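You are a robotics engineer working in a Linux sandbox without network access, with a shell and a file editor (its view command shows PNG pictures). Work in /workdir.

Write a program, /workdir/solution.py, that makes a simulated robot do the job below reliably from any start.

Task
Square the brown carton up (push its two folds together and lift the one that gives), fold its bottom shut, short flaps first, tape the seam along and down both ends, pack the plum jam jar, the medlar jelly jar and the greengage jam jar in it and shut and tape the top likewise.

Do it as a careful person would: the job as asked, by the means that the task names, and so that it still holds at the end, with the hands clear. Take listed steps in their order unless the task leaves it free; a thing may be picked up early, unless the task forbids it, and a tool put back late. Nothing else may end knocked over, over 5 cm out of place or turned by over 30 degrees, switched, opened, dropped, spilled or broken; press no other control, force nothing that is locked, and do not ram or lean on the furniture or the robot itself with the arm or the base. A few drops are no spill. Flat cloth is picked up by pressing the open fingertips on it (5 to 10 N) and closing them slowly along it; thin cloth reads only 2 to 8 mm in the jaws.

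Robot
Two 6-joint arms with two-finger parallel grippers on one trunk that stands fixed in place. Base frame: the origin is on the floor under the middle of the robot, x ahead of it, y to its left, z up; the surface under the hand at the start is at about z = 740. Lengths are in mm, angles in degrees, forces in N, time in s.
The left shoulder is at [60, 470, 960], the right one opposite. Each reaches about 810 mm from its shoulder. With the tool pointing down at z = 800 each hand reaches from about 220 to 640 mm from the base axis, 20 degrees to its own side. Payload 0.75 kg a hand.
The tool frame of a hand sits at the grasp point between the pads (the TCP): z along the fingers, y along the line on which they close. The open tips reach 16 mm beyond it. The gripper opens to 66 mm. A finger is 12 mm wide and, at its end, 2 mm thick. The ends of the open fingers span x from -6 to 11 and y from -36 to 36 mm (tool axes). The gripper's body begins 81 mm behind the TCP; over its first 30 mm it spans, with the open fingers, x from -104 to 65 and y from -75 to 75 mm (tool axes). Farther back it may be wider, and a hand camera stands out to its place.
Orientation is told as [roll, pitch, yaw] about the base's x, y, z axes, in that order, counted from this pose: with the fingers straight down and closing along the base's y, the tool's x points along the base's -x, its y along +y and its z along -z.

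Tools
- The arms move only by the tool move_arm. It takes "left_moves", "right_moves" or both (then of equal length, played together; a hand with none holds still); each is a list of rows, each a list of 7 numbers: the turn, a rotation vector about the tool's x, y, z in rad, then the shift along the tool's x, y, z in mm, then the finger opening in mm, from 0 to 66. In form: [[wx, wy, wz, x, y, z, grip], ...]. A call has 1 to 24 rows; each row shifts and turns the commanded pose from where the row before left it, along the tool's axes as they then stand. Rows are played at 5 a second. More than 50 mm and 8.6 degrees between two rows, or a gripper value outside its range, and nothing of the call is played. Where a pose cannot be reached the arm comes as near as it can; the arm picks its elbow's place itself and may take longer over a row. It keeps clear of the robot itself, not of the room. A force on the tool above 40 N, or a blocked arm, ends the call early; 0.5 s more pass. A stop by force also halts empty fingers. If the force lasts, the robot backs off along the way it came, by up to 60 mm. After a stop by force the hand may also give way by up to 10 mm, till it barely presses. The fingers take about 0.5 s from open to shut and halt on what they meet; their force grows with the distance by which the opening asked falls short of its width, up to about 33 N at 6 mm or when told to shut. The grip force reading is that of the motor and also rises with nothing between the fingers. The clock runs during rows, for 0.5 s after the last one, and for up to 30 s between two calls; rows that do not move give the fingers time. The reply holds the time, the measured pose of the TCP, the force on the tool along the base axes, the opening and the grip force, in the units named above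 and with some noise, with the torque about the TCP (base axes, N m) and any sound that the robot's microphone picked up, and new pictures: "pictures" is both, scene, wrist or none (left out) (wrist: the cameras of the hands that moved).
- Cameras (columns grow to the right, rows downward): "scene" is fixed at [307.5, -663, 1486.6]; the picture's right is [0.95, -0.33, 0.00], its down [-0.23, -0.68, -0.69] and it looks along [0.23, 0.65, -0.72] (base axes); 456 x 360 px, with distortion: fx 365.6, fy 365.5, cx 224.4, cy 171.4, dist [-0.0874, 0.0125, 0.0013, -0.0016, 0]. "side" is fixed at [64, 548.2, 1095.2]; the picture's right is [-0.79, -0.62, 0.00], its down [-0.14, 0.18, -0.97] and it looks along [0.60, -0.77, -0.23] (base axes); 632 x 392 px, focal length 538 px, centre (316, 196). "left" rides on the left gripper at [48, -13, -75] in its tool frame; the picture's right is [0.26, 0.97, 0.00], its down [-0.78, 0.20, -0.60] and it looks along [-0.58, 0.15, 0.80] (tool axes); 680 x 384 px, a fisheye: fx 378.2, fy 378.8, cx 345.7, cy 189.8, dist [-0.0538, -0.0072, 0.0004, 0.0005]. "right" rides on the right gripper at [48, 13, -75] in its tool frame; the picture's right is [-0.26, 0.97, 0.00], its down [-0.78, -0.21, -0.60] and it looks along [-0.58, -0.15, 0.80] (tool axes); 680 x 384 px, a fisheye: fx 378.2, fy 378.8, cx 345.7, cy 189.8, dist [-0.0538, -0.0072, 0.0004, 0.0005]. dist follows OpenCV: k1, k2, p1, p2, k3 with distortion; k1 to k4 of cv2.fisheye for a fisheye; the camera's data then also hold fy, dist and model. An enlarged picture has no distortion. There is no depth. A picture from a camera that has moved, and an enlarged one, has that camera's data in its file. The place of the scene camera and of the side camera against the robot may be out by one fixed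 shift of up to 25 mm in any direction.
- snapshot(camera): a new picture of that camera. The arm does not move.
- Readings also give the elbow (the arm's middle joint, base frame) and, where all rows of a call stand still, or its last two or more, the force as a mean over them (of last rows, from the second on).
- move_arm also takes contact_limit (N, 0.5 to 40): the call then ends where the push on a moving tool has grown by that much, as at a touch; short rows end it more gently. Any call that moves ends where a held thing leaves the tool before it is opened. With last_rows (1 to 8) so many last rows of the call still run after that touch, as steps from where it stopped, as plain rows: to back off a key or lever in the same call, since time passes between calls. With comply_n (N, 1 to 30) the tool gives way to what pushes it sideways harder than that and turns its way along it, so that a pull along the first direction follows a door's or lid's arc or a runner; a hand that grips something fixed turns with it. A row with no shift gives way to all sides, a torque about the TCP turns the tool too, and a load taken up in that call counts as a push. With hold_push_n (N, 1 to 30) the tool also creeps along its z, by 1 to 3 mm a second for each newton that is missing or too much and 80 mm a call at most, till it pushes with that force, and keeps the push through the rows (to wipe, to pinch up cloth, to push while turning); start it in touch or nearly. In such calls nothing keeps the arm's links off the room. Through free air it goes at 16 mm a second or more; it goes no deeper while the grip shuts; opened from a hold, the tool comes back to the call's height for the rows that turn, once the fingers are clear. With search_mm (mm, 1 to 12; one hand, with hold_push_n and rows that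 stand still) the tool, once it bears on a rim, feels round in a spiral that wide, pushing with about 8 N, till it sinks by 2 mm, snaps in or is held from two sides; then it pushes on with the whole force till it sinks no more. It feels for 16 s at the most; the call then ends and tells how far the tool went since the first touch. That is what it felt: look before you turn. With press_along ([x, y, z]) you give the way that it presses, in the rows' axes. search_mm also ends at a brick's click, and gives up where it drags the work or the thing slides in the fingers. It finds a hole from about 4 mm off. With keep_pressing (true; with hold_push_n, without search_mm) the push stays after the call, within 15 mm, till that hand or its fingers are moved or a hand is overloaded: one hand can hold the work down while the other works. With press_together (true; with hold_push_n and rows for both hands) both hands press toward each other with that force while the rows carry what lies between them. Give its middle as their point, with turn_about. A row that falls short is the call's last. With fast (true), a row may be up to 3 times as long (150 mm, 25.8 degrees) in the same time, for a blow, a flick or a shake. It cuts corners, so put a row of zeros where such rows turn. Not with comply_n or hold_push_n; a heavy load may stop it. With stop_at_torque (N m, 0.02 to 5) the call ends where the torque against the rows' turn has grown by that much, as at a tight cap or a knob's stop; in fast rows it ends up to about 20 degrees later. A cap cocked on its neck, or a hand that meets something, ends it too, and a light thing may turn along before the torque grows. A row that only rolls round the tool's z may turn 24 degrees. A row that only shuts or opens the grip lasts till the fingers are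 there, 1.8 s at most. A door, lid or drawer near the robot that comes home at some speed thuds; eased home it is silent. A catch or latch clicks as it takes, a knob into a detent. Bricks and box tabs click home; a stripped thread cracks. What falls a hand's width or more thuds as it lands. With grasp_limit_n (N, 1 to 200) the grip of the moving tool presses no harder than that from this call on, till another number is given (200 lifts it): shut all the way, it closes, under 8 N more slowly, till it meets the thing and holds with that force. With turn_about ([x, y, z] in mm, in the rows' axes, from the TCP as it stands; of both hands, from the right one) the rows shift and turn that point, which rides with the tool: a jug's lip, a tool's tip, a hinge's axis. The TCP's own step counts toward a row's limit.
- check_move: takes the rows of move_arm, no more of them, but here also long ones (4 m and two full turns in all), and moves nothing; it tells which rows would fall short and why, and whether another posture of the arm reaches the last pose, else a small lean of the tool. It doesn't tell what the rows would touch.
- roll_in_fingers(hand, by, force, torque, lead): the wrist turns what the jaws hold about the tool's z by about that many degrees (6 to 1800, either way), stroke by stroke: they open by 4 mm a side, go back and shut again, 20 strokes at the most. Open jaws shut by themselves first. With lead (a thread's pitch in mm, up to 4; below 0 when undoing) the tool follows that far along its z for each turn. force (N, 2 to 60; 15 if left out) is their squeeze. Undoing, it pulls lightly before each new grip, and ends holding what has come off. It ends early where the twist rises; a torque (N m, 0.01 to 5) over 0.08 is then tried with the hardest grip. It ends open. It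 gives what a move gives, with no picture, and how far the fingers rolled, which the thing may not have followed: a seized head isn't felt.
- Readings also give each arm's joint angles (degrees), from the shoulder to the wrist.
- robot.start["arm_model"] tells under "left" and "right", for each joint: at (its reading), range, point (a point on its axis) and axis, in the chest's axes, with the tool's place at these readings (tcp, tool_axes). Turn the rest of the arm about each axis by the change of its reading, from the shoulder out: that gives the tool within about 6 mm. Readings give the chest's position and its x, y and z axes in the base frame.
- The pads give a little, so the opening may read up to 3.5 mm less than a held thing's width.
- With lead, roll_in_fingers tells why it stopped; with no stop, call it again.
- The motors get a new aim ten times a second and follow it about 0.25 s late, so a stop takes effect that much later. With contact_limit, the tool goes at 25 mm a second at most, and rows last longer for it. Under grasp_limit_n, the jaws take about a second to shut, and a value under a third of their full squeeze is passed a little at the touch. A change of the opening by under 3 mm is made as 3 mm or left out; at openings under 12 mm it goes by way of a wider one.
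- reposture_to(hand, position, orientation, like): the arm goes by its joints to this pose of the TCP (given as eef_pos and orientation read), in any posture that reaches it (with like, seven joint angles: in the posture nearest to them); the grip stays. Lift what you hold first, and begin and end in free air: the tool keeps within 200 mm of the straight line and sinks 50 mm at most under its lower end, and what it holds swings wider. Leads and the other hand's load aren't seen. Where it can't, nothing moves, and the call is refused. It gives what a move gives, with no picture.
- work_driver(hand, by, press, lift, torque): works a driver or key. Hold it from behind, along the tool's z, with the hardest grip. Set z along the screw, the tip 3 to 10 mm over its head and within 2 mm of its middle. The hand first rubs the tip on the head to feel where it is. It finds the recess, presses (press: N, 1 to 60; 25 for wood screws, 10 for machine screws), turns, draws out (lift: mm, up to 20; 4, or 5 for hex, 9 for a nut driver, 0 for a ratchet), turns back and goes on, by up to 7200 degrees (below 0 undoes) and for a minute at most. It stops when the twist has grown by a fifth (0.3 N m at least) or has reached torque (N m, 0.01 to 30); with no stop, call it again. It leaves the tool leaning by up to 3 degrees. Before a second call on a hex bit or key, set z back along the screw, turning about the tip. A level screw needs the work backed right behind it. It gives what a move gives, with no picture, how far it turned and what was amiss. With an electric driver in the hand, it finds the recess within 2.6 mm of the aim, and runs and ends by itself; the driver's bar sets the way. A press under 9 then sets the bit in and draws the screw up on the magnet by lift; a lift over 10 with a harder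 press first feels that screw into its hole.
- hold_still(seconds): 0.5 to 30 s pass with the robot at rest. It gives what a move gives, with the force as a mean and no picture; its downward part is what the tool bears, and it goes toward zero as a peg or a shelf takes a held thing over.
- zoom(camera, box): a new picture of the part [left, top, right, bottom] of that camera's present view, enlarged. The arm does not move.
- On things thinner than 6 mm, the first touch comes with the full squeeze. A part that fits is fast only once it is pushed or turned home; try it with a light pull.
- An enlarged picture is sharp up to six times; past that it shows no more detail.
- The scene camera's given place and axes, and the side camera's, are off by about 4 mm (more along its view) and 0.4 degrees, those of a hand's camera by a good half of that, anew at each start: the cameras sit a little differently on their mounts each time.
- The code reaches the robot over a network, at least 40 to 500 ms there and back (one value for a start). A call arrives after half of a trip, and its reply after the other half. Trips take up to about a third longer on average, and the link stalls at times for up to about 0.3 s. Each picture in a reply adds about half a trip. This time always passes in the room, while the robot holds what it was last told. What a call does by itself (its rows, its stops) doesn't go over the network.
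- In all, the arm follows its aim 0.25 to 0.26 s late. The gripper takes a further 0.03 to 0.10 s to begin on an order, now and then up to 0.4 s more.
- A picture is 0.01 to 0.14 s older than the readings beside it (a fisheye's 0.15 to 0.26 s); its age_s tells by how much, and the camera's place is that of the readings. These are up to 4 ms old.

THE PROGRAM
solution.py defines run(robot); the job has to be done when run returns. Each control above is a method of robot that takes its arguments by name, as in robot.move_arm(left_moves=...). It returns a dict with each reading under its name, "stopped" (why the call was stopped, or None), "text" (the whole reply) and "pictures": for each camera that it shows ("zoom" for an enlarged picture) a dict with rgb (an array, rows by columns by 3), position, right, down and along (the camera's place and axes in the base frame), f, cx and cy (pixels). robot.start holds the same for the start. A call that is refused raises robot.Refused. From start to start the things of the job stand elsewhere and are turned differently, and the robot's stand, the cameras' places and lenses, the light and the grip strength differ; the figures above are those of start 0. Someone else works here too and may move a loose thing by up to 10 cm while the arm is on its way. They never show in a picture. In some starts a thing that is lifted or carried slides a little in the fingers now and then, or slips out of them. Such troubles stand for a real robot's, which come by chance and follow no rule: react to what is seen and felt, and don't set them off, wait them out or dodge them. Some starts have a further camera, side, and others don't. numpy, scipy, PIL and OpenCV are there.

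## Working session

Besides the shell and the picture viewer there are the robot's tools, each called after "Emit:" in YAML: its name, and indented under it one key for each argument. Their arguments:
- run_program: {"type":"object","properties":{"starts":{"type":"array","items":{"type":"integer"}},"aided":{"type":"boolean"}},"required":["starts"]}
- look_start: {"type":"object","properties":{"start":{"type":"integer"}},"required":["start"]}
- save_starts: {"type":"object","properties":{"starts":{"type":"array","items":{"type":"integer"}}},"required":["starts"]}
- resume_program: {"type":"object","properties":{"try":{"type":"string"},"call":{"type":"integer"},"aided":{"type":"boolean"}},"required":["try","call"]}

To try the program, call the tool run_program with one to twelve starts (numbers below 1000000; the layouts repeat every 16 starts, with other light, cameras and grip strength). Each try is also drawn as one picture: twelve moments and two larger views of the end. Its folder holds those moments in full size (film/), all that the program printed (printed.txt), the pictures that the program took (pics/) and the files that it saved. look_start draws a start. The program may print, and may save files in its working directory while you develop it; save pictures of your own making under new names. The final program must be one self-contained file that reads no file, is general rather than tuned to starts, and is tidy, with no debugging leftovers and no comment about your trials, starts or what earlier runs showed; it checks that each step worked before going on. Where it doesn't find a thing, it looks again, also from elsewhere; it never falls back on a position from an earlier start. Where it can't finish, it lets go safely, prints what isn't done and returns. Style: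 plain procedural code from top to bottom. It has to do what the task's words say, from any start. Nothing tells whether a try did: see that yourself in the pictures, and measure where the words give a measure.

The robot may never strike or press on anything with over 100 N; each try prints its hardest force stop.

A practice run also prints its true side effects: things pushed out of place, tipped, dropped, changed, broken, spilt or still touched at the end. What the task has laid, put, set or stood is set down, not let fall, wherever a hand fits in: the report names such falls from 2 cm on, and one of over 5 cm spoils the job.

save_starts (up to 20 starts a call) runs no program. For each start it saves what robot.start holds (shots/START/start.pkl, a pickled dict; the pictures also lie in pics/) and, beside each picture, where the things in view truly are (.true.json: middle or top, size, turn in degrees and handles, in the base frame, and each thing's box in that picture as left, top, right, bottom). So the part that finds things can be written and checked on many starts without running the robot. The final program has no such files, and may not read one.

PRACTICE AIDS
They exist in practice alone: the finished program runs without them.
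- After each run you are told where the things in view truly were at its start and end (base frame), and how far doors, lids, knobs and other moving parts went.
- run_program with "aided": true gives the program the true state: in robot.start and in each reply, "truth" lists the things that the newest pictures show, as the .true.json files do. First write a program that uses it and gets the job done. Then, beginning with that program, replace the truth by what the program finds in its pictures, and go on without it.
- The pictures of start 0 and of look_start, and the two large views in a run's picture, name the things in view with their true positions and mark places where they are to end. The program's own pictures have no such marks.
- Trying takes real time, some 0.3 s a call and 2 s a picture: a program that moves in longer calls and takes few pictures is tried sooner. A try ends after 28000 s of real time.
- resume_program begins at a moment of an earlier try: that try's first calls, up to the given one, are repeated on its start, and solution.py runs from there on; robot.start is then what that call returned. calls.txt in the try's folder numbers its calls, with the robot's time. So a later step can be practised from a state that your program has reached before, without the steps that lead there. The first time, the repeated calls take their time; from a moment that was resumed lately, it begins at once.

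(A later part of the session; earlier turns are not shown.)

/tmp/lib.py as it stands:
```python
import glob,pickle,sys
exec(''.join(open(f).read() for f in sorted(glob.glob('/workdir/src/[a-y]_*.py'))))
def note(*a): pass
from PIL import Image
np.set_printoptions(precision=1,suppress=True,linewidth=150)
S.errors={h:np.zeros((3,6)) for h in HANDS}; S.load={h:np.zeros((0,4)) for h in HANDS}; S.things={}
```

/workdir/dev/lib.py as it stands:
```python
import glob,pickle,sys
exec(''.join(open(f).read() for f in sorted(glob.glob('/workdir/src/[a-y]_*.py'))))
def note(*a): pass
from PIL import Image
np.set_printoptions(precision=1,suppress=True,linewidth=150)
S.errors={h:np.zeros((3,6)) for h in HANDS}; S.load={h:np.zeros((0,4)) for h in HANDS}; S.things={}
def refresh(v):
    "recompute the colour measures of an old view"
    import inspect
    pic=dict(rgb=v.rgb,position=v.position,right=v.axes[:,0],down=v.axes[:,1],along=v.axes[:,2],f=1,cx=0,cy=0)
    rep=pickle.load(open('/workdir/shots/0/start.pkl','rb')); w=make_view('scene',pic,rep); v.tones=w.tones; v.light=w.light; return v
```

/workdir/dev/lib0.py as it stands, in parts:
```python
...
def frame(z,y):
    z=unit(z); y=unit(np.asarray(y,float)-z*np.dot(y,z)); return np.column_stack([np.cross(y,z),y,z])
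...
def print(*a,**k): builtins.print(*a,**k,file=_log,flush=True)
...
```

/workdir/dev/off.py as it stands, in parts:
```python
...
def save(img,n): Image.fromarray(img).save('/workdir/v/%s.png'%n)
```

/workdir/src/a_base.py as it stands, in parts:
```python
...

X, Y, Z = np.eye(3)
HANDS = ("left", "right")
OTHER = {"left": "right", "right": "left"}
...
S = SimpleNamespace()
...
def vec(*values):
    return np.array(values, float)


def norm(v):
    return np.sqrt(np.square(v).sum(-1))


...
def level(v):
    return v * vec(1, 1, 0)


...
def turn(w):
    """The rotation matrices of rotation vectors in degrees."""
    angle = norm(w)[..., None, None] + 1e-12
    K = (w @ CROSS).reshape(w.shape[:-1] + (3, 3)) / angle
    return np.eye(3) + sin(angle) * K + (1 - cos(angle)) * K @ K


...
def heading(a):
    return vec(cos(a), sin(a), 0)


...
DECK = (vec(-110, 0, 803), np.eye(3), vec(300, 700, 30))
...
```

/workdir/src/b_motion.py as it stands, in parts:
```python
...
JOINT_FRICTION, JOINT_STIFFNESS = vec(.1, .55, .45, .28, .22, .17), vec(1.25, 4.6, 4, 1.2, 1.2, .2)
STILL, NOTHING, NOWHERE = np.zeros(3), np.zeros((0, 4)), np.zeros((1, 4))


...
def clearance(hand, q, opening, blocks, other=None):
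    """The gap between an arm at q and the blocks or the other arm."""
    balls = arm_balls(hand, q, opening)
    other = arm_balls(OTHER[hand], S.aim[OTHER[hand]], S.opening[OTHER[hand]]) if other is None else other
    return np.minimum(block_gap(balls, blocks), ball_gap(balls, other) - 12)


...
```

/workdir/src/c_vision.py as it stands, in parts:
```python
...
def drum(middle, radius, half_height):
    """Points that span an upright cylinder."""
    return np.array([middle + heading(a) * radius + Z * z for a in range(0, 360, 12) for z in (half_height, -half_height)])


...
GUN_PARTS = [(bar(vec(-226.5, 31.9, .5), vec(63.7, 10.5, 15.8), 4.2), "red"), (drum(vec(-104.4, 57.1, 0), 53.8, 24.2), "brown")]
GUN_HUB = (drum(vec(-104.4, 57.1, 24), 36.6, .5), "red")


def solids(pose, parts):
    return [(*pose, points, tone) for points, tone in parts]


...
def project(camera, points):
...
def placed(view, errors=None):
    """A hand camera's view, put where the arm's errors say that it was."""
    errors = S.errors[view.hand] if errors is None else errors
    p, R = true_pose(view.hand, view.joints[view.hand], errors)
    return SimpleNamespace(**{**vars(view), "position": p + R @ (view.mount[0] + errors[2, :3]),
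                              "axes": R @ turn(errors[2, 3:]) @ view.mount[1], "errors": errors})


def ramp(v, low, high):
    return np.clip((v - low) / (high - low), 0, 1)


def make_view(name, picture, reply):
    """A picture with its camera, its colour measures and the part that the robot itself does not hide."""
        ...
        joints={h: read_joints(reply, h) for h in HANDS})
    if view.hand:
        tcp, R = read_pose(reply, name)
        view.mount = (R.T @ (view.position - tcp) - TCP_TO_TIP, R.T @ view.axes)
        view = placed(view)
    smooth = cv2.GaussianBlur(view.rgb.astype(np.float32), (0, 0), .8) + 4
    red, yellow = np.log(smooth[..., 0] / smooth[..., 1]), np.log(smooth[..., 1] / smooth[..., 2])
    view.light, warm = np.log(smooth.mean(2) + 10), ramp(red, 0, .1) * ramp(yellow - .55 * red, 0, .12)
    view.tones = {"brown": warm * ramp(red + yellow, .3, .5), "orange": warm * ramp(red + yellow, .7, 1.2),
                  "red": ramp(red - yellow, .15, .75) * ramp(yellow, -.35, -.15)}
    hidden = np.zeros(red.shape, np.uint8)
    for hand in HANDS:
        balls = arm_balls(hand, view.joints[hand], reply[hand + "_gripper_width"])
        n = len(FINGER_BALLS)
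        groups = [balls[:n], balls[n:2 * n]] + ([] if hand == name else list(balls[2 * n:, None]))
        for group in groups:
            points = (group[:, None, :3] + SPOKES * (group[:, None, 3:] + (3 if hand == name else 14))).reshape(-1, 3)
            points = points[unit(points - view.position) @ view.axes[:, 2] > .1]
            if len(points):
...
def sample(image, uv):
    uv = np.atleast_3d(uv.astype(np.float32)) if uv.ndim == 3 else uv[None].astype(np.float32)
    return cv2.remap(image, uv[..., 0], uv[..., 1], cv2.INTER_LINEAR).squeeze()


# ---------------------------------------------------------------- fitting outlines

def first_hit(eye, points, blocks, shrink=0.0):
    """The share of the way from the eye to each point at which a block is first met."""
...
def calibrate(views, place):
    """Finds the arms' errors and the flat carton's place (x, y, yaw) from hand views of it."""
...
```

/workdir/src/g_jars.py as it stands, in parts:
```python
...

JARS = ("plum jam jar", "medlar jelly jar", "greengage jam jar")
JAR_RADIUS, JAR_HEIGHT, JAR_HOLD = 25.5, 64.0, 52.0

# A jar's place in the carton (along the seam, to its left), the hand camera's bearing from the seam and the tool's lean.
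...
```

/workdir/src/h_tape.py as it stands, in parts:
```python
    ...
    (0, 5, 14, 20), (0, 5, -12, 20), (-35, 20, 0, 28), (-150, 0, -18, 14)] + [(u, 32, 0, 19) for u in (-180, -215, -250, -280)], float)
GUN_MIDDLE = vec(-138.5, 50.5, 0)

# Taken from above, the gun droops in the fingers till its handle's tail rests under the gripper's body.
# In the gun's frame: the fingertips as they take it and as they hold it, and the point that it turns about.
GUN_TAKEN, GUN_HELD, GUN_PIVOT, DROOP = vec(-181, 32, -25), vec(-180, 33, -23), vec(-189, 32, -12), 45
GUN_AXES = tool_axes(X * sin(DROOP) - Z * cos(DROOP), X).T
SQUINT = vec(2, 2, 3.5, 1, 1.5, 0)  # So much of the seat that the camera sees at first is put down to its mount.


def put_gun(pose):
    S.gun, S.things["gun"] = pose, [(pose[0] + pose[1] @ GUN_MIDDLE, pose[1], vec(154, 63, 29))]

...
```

View /workdir/v/a.png

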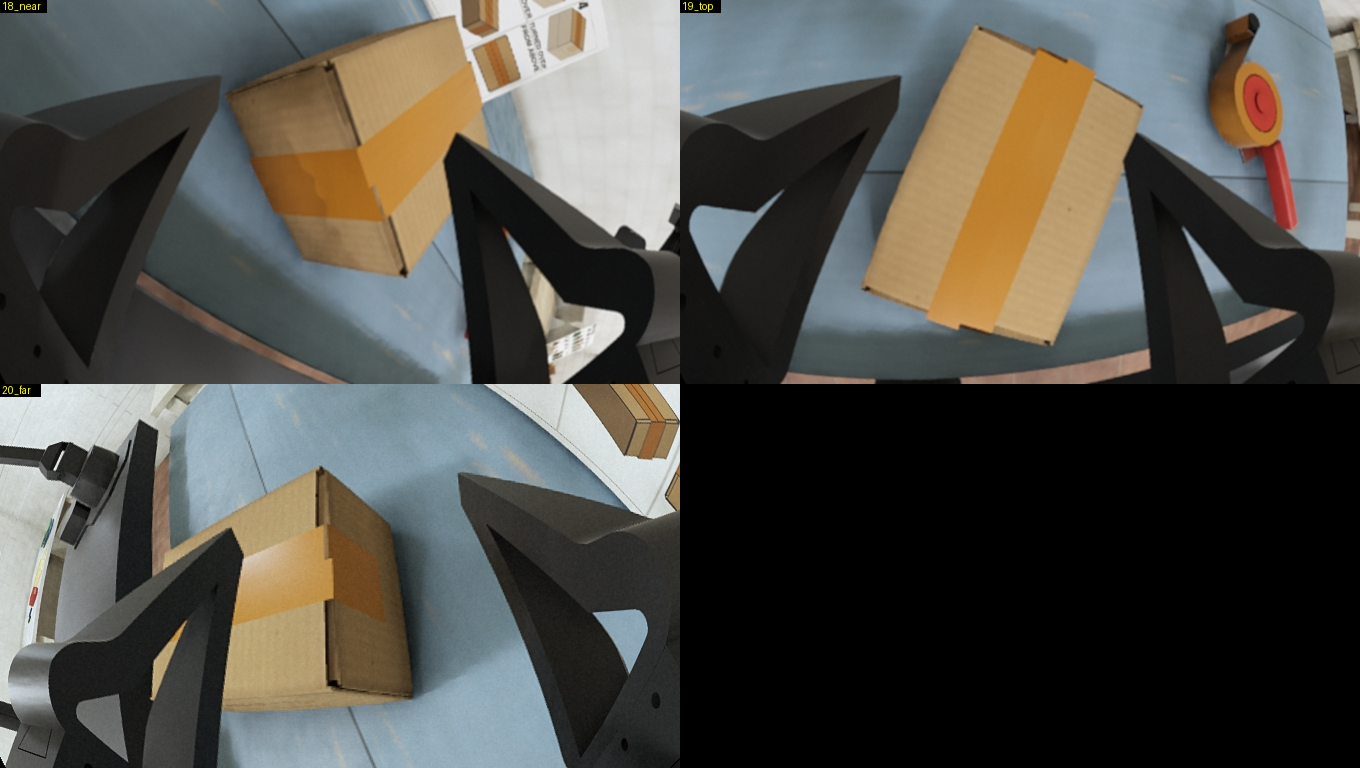

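```bash
cd /workdir
grep -n "def drag_flat" -A22 dev/lib0.py; grep -n "def snap" -A6 dev/lib0.py;  grep -n "def down" -A6 dev/lib0.py; grep -n "def tip(" -A3 dev/lib0.py; cat runs/012_start4/log.txt | cut -c1-200 | tail -22
```

```text
174:def drag_flat(mid,yaw1):
175-    FL,eL,eT,yaw=flat_truth(); R=frame(-Z,-eT); p=FL+240*eL
176-    go('right',*tip('right',p+60*Z,R,66)); go('right',*tip('right',p+30*Z,R),step=10); down('right',752); go('right',S.cmd['right'][0]-4*Z)
177-    go('right',A(*(A(*mid,0)+70*Rz(yaw1)[:,0])[:2],S.cmd['right'][0][2])-A(1,1,0)*(Rz(yaw1-yaw)@R@TIP),Rz(yaw1-yaw)@R,step=8,turn=2)
178-    go('right',S.cmd['right'][0]+50*Z)
179-from scipy.optimize import least_squares
180-def walls(al):
181-    """name -> (inner face centre, along, outward, half length, hinge height) in carton frame"""
182-    d=A(np.cos(np.radians(al)),0,np.sin(np.radians(al))); n=A(d[2],0,-d[0]); X=A(1,0,0)
183-    return {'front':(-70*d,X,-Z,100,48),'back':(70*d,X,Z,100,48),'left':(-100*X,d,-n,70,44.5),'right':(100*X,d,n,70,44.5)}
184-def parts(al,fl):
185-    out={}; Y=A(0,1,0)
186-    for k,(c,a,n,hl,hh) in walls(al).items():
187-        m=c+1.75*n; out['brown carton' if k=='front' else 'brown carton %s wall'%k]=(m,a*hl,Y*hh,n,None)
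188-        for e,s in(('top',1),('bottom',-1)):
189-            t=np.radians(fl.get((k,e),0)); d=s*Y*np.cos(t)-n*np.sin(t); pv=m+s*hh*Y
190-            out['brown carton %s %s flap'%(k,e)]=(pv+35.3*d,a*(hl-5),d*35.3,n*np.cos(t)+s*Y*np.sin(t),pv)
191-    return out
192-def fit_truth(T):
193-    al=getattr(S,'al',2); fl=getattr(S,'fl',{})
194-    for n,t in T.items():
195-        w=n.split()
196-        if n.endswith('wall'): al=180-t['now'] if 'back' in n else t['now']
66:def snap(cam,name=None):
67-    r=note(S.robot.snapshot(camera=cam)); p=r['pictures'][cam]
68-    if name: Image.fromarray(p['rgb']).save(name+'.png'); pickle.dump((p,{k:v for k,v in S.r.items() if k!='pictures'},dict(S.truth)),open(name+'.pkl','wb'))
69-    return p
70-def zoom(cam,box,name=None):
71-    r=note(S.robot.zoom(camera=cam,box=[int(b) for b in box])); p=r['pictures']['zoom']
72-    if name: Image.fromarray(p['rgb']).save(name+'.png'); pickle.dump((p,{k:v for k,v in S.r.items() if k!='pictures'},dict(S.truth)),open(name+'.pkl','wb'))
158:def down(h,z=740):
159-    for i in range(4):
160-        p,R=S.cmd[h]; low=p[2]+lowest(R,S.grip[h])
161-        go(h,p-Z*(low-z+10),step=3,contact_limit=5); p,R=pose(S.r,h); low=p[2]+lowest(R,S.grip[h])
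162-        if low<z+3: break
163-    print('down',h,i,'low %.1f'%low); return low
164-_obs=obs
133:def tip(h,pt,R,g=None,off=TIP): return (np.asarray(pt,float)-R@off,R,g)
134-def angles():
135-    T=S.truth; o=''
136-    for k in ['left wall','right wall','back wall']+[a+' '+b+' flap' for b in('bottom','top') for a in('left','right','front','back')]:
down right 0 low 750.9
down left 0 low 739.5
down right 0 low 736.4
 t=26.6 left p=[429.3 104.8 751.2] err=[ 0.3 -0.1  2.9] rerr=[ 0.  -0.2 -0.2] F=[1.  0.7 1.8] w=0.0 q=[ 27.9  50.2   0.   89.4  69.5  53.6 -39.4]
 t=26.6 right p=[ 323.3 -281.6  755.7] err=[0. 0. 0.] rerr=[0.  0.  0.1] F=[-0.4 -0.5 -0.7] w=50.2 q=[  14.8   26.8    0.   143.9  109.5   37.6 -166.8]
STOPPED stopped in row 12 (right hand): the force on the tool passed its limit at 42 N (the readings are from after th
touch [2.0] [401.0, 1.0, 744.0] -104.0 1 ('l', [3.0, 6.0, 0.0], [-1.0, 6.0, 3.0]) ('r', [-4.0, -16.0, -10.0], [-3.0, -7.0, -4.0])
lift [2.0] [403.0, 2.0, 754.0] -104.0 7 ('l', [4.0, 6.0, 0.0], [-1.0, 6.0, 2.0]) ('r', [0.0, -12.0, -6.0], [2.0, -5.0, -4.0])
[433.9 101.6 740. ]
a25 [24.7] [412.0, 10.0, 742.0] -104.0 0 ('l', [12.0, 16.0, -0.0], [-1.0, 11.0, 4.0]) ('r', [6.0, -29.0, -10.0], [-4.0, -14.0, 1.0])
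a40 [39.5] [412.0, 10.0, 742.0] -104.0 0 ('l', [12.0, 16.0, -0.0], [0.0, 10.0, 3.0]) ('r', [5.0, -20.0, -7.0], [-2.0, -11.0, 3.0])
a60 [59.7] [410.0, 10.0, 743.0] -102.0 0 ('l', [13.0, 16.0, -0.0], [0.0, 9.0, 2.0]) ('r', [4.0, -15.0, -1.0], [-2.0, -8.0, 5.0])
a80 [84.1] [409.0, 8.0, 744.0] -102.0 1 ('l', [11.0, 13.0, -0.0], [2.0, 6.0, 0.0]) ('r', [2.0, -8.0, 6.0], [-3.0, -6.0, 9.0])
a90 [100.3] [401.0, -5.0, 745.0] -101.0 2 ('l', [1.0, 2.0, -0.0], [-0.0, 2.0, -0.0]) ('r', [-2.0, -8.0, 3.0], [-3.0, -4.0, 4.0])
a100 [115.0] [404.0, -16.0, 748.0] -102.0 4 ('l', [10.0, 11.0, 0.0], [1.0, 6.0, 1.0]) ('r', [1.0, -12.0, -0.0], [-5.0, -9.0, 5.0])
rel [97.9] [399.0, -9.0, 744.0] -100.0 1 ('l', [-2.0, -2.0, 0.0], [-1.0, 1.0, 0.0]) ('r', [-3.0, -5.0, -8.0], [4.0, 3.0, -2.0])
rel [74.5] [399.0, -10.0, 743.0] -100.0 1 ('l', [-3.0, -3.0, 0.0], [-1.0, 1.0, 1.0]) ('r', [-3.0, -5.0, -6.0], [4.0, 3.0, -3.0])
rel10 [74.4] [399.0, -10.0, 743.0] -100.0 1 ('l', [-3.0, -3.0, -0.0], [0.0, 1.0, -0.0]) ('r', [-4.0, -6.0, -6.0], [2.0, 2.0, -2.0])
```

```bash
cd /workdir; python3 - <<'E'
p='/workdir/src/c_vision.py'; s=open(p).read()
old=s[s.index('    view.tones = {"brown"'):s.index('    hidden = np.zeros(red.shape')]
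s=s.replace(old,'''    bluish = (red + yellow < -.06) & (red < -.04) & (yellow < .15) & (smooth[..., 2] > 85)
    table = np.median(np.vstack([np.stack([red, yellow], -1)[bluish], (-.15, -.1)]), 0)
    other = ramp(np.hypot(red - table[0], (yellow - table[1]) * .8), .08, .2)
    view.tones = {"brown": warm * ramp(red + yellow, .3, .5), "orange": warm * ramp(red + yellow, .7, 1.2),
                  "red": ramp(red - yellow, .15, .75) * ramp(yellow, -.35, -.15), "other": other, "table": 1 - other,
                  "green": ramp(-red, .1, .25) * ramp(yellow, .15, .3), "purple": ramp(red, .05, .2) * ramp(-yellow, .1, .25)}
''')
s=s.replace('''def solids(pose, parts):''','''GUN_MIDDLE = vec(-138.5, 50.5, 0)

JARS = {"plum jam jar": "purple", "medlar jelly jar": "orange", "greengage jam jar": "green"}
JAR_RADIUS, JAR_HEIGHT = 25.5, 64.0
JAR_PARTS = [(np.vstack([drum(Z * 25, JAR_RADIUS, 24), drum(Z * 58, 24.5, 6)]), "other")]

# The leaflet leans back from its origin, the middle of its lower edge, along its x.
LEAFLET_SLOPE, LEAFLET_WIDTH, LEAFLET_LENGTH = vec(.45, 0, .893), 420.0, 297.0


def solids(pose, parts):''')
s=s.replace('''GUN_HUB = (drum(vec(-104.4, 57.1, 24), 36.6, .5), "red")


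GUN_MIDDLE''','''GUN_HUB = (drum(vec(-104.4, 57.1, 24), 36.6, .5), "red")
GUN_MIDDLE''')
s=s.replace('''# ---------------------------------------------------------------- fitting outlines
''','''# ---------------------------------------------------------------- searching the table

def ring(middle, radius, count=10):
    return np.array([middle + heading(360 * k / count) * radius for k in range(count)])


def row(start, end, count=6):
    return np.linspace(start, end, count)


def rectangle(a, b):
    return np.vstack([row(vec(-a, s * b, 0), vec(a, s * b, 0), 9) for s in (1, -1)] + [
        row(vec(s * a, -b, 0), vec(s * a, b, 0), 7) for s in (1, -1)])


# What a thing looks like from above: a tone, a height, whether it shows or not, and points in the thing's frame.
CARTON_MARKS = [("brown", 750, 1, rectangle(156, 102)), ("brown", 750, -1, rectangle(184, 132))]
GUN_MARKS = [("red", 780, 1, row(vec(-35, -19, 0), vec(-140, -19, 0))), ("red", 794, 1, ring(vec(34, 7, 0), 24)),
             ("red", 780, -1, np.vstack([row(vec(-45, v, 0), vec(-140, v, 0)) for v in (-54, 16)])),
             ("orange", 794, 1, ring(vec(34, 7, 0), 45))]
LEAFLET_MARKS = [("table", 740, 1, row(vec(-14, -200, 0), vec(-14, 200, 0), 12)),
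                 ("table", 750, -1, row(vec(5, -195, 0), vec(5, 195, 0), 12)),
                 ("table", 820, -1, row(vec(40, -195, 0), vec(40, 195, 0), 12)),
                 ("table", 750, 1, np.vstack([row(vec(0, v, 0), vec(20, v, 0), 3) for v in (-230, 230)]))]


def jar_marks(name):
    return [(JARS[name], 804, 1, np.vstack([ring(STILL, 8, 5), ring(STILL, 18)])), (JARS[name], 804, -1, ring(STILL, 34, 14))]


def shows(views, tone, points):
    """From 1 where the views show a tone at the points to -1 where they do not; 0 where none sees them."""
    total, weight = 0, .15
    for view in views:
        uv = project(view, points)
        seen = sample(view.clear, uv) * (first_hit(view.position, points, [DECK], -12) > 1)
        total, weight = total + seen * (2 * sample(view.tones[tone], uv) - 1), weight + seen
    return total / weight


def search(views, marks, middle, reach, yaws=(0,), step=4):
    """The place within reach of a point and the yaw at which a thing's marks fit best, and how well, up to 1."""
    margin, count = int(max(norm(mark[3]).max() for mark in marks) / step) + 2, int(reach / step)
    line = np.arange(-count - margin, count + margin + 1) * step
    grid = level(middle) + line[:, None, None] * X + line[:, None] * Y
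    maps = {(tone, z): shows(views, tone, grid + Z * z).astype(np.float32) for tone, z, _, _ in marks}
    best, size = (-1, None, None), 2 * count + 1
    for yaw in yaws:
        score = 0
        for tone, z, sign, points in marks:
            cells = np.round(points @ turn(Z * yaw).T / step).astype(int) + margin
            score = score + sign * sum(maps[tone, z][i:i + size, j:j + size] for i, j, _ in cells) / len(cells) / len(marks)
        i, j = np.unravel_index(cv2.blur(score, (3, 3)).argmax(), score.shape)
        best = max(best, (score[i, j], grid[i + margin, j + margin], yaw), key=lambda b: b[0])
    return best[1], best[2], best[0]


# ---------------------------------------------------------------- fitting outlines
''')
open(p,'w').write(s)
p='/workdir/src/h_tape.py'; s=open(p).read()
s=s.replace("GUN_MIDDLE = vec(-138.5, 50.5, 0)\n","")
open(p,'w').write(s)
p='/workdir/src/g_jars.py'; s=open(p).read()
s=s.replace('''JARS = ("plum jam jar", "medlar jelly jar", "greengage jam jar")
JAR_RADIUS, JAR_HEIGHT, JAR_HOLD = 25.5, 64.0, 52.0
''','''JAR_HOLD = 52.0
''')
open(p,'w').write(s)
p='/workdir/src/b_motion.py'; s=open(p).read()
s=s.replace("STILL, NOTHING, NOWHERE = np.zeros(3), np.zeros((0, 4)), np.zeros((1, 4))\n","NOTHING, NOWHERE = np.zeros((0, 4)), np.zeros((1, 4))\n")
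open(p,'w').write(s)
p='/workdir/src/a_base.py'; s=open(p).read()
s=s.replace("X, Y, Z = np.eye(3)\n","X, Y, Z, STILL = np.eye(4, 3)\n")
open(p,'w').write(s)
E
cat > /tmp/t30.py <<'E'
exec(open('/workdir/dev/lib.py').read())
import time
for st in (4,6):
    S.errors={h:np.zeros((3,6)) for h in HANDS}; V=[];T={}
    for f in sorted(glob.glob('/workdir/runs/034_start%d/[sc]_[lr]*.pkl'%st)):
        p,r,t=pickle.load(open(f,'rb')); V.append(make_view(f.split('/')[-1].split('_')[1],p,r)); T.update(t)
    t0=time.time(); c=search(V[-4:],CARTON_MARKS,vec(380,-130,0),220,range(-160,20,3),6); print(c,time.time()-t0)
    pl,n=calibrate(V[:16],vec(*c[0][:2],c[1])); print(pl,n,time.time()-t0); V=[placed(v) for v in V]
    for n in JARS: print(n,search(V,jar_marks(n),vec(430,170,0),330),T[n]['centre'])
    print(time.time()-t0,search(V,GUN_MARKS,vec(430,-480,0),260,range(0,360,4)),T['red tape gun']['centre'],T['red tape gun']['yaw'])
    print(time.time()-t0,search(V,LEAFLET_MARKS,vec(620,-150,0),230,range(-30,31,3),6),T['leaflet']['centre'],T['leaflet']['yaw'],time.time()-t0)
    line=np.arange(-750,750,3.); g=np.arange(100,1000,3.)[:,None,None]*X+line[:,None]*Y
    im=[(shows(V,t,g+Z*z)*127+128).astype(np.uint8)[::-1,::-1] for t,z in(('table',740),('orange',804),('green',804))]
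    Image.fromarray(np.hstack(im)).save('/tmp/m%d.png'%st)
E
python3 /tmp/t30.py | sed 's/np.float..//g'; python3 dev/mont.py 1 1 /tmp/m4.png /tmp/m6.png
```

```text
(array([ 416., -328.,    0.]), -73, (0.20148867)) 0.049360036849975586
[ 416.  -460.2  451.7] 0 2.2291460037231445
plum jam jar (array([574., 170.,   0.]), 0, (0.1991259)) [576.0, 185.0, 772.0]
medlar jelly jar (array([186., 230.,   0.]), 0, (0.16462366)) [343.0, 278.0, 772.0]
greengage jam jar (array([422., 210.,   0.]), 0, (0.24635962)) [433.0, 246.0, 772.0]
2.9253931045532227 (array([ 186., -436.,    0.]), 172, (0.089452274)) [439.0, -441.0, 769.0] 10.0
3.5633490085601807 (array([656., -96.,   0.]), -6, (0.45490533)) [754.0, -100.0, 873.0] -90.0 3.929551601409912
(array([ 266., -202.,    0.]), -88, (0.49328235)) 0.0475163459777832
[ 261.  -228.5  -92.7] 7 4.853482007980347
plum jam jar (array([370., 218.,   0.]), 0, (0.40616596)) [379.0, 238.0, 772.0]
medlar jelly jar (array([318., 142.,   0.]), 0, (0.2750132)) [323.0, 158.0, 772.0]
greengage jam jar (array([410.,  30.,   0.]), 0, (0.47999334)) [417.0, 37.0, 772.0]
5.4940571784973145 (array([ 474., -496.,    0.]), 0, (0.5150619)) [483.0, -506.0, 769.0] 2.0
6.077512741088867 (array([ 500., -180.,    0.]), -9, (0.5289609)) [610.0, -202.0, 873.0] -86.0 6.391442060470581
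```

View /workdir/v/a.png

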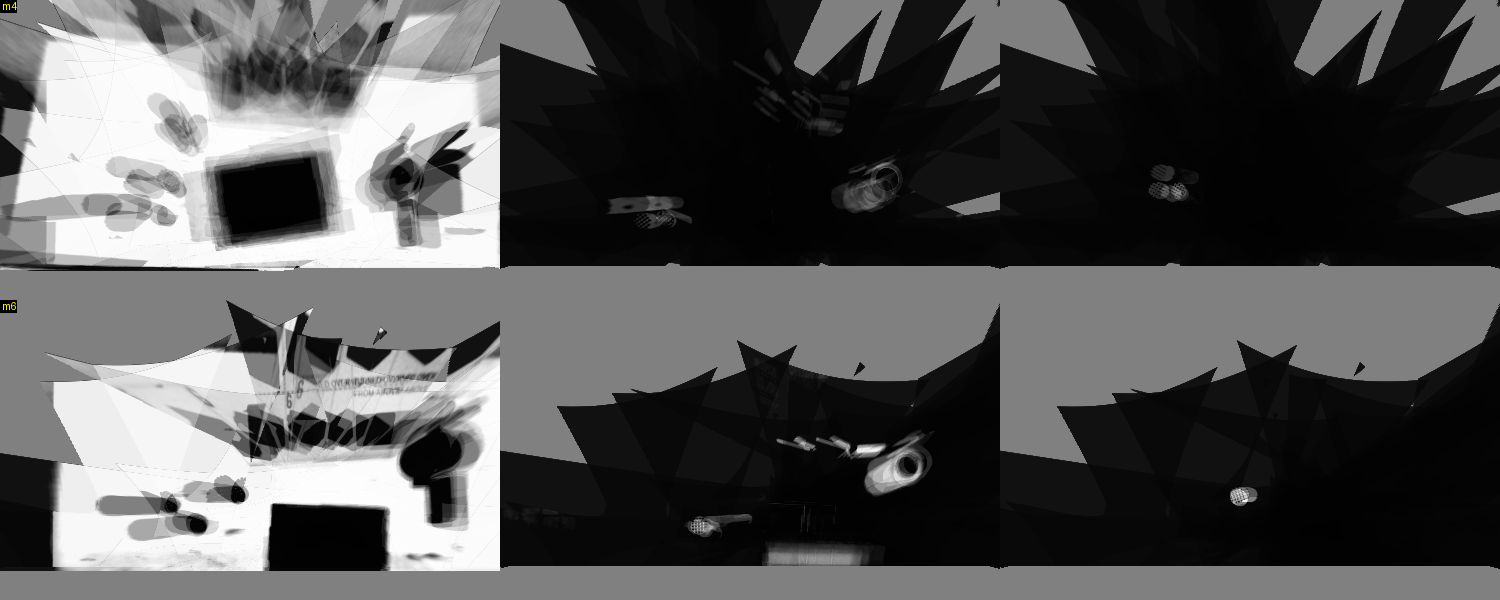

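```bash
cd /workdir; cat > /tmp/t31.py <<'E'
exec(open('/workdir/dev/lib.py').read())
rows=[]
for st in (4,6):
    V=[]
    for f in sorted(glob.glob('/workdir/runs/034_start%d/s_[lr]*.pkl'%st)):
        p,r,t=pickle.load(open(f,'rb')); V.append(make_view(f.split('/')[-1].split('_')[1],p,r))
    line=np.arange(-600,600,4.); g=np.arange(100,868,4.)[:,None,None]*X+line[:,None]*Y
    m=(shows(V,'brown',g+Z*750)*127+128).astype(np.uint8)[::-1,::-1]
    rows.append(np.hstack([np.dstack([m]*3)]+[(np.dstack([v.tones['brown'],v.clear*.4,v.tones['table']])*255).astype(np.uint8)[::2,::2] for v in V[::2]]))
Image.fromarray(np.vstack(rows)).save('/workdir/v/a.png')
for st in range(16):
    r=pickle.load(open('/workdir/shots/%d/start.pkl'%st,'rb')); o=[]
    for h in HANDS:
        sm=cv2.GaussianBlur(r['pictures'][h]['rgb'].astype(np.float32),(0,0),.8)+4; red,ye=np.log(sm[...,0]/sm[...,1]),np.log(sm[...,1]/sm[...,2])
        b=(red+ye<-.1)&(red<-.05)&(sm[...,2]>85); w=(sm.min(2)>215); c=(red>0)&(red+ye>.35)&(ye>red)&(sm[...,0]>130)
        o+=['%d:%.2f,%.2f'%(k.mean()*100,np.median(red[k]),np.median(ye[k])) if k.sum()>200 else '-' for k in(b,w,c)]
    print(st,*o)
E
python3 /tmp/t31.py
```

```text
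0 40:-0.12,-0.05 7:-0.00,0.02 6:0.12,0.29 33:-0.12,-0.07 7:-0.01,-0.00 18:0.11,0.27
1 37:-0.10,-0.04 3:0.01,0.02 10:0.17,0.36 22:-0.11,-0.02 6:-0.00,0.04 17:0.16,0.38
2 - - 4:0.22,0.41 26:-0.09,-0.04 1:-0.01,0.02 28:0.14,0.35
3 40:-0.10,-0.05 5:-0.01,0.01 7:0.11,0.28 12:-0.09,-0.02 6:-0.01,0.01 18:0.11,0.30
4 50:-0.12,-0.08 7:-0.00,-0.00 1:0.12,0.26 26:-0.13,-0.06 7:-0.03,-0.01 12:0.10,0.29
5 42:-0.10,-0.03 6:-0.02,0.02 9:0.10,0.30 0:-0.09,-0.02 6:0.01,0.02 21:0.12,0.33
6 3:-0.08,-0.02 0:0.01,0.02 6:0.18,0.40 18:-0.08,-0.05 13:0.03,0.02 13:0.24,0.41
7 39:-0.12,-0.04 6:0.01,0.02 6:0.16,0.34 31:-0.13,-0.05 9:0.00,0.02 19:0.15,0.33
8 18:-0.09,-0.03 3:0.01,0.01 2:0.18,0.32 42:-0.10,-0.06 13:-0.02,-0.00 5:0.17,0.32
9 39:-0.10,-0.06 7:0.02,0.02 8:0.16,0.30 32:-0.12,-0.07 8:-0.01,-0.00 22:0.13,0.28
10 41:-0.11,-0.06 4:-0.01,0.01 7:0.13,0.30 26:-0.09,-0.05 7:0.00,0.01 26:0.13,0.30
11 33:-0.09,-0.02 1:0.00,0.03 11:0.21,0.26 1:-0.08,-0.02 12:-0.04,-0.01 27:0.13,0.30
12 21:-0.07,-0.04 10:0.00,0.00 6:0.13,0.30 7:-0.07,-0.04 7:0.01,0.02 21:0.13,0.30
13 45:-0.16,-0.07 1:-0.02,-0.00 6:0.12,0.30 35:-0.19,-0.09 9:-0.05,-0.03 12:0.11,0.30
14 1:-0.06,-0.04 11:0.02,0.04 7:0.21,0.38 - 2:0.06,0.05 16:0.22,0.40
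15 42:-0.11,-0.02 10:0.01,0.04 3:0.25,0.30 0:-0.09,-0.04 46:-0.00,0.00 5:0.09,0.40
```

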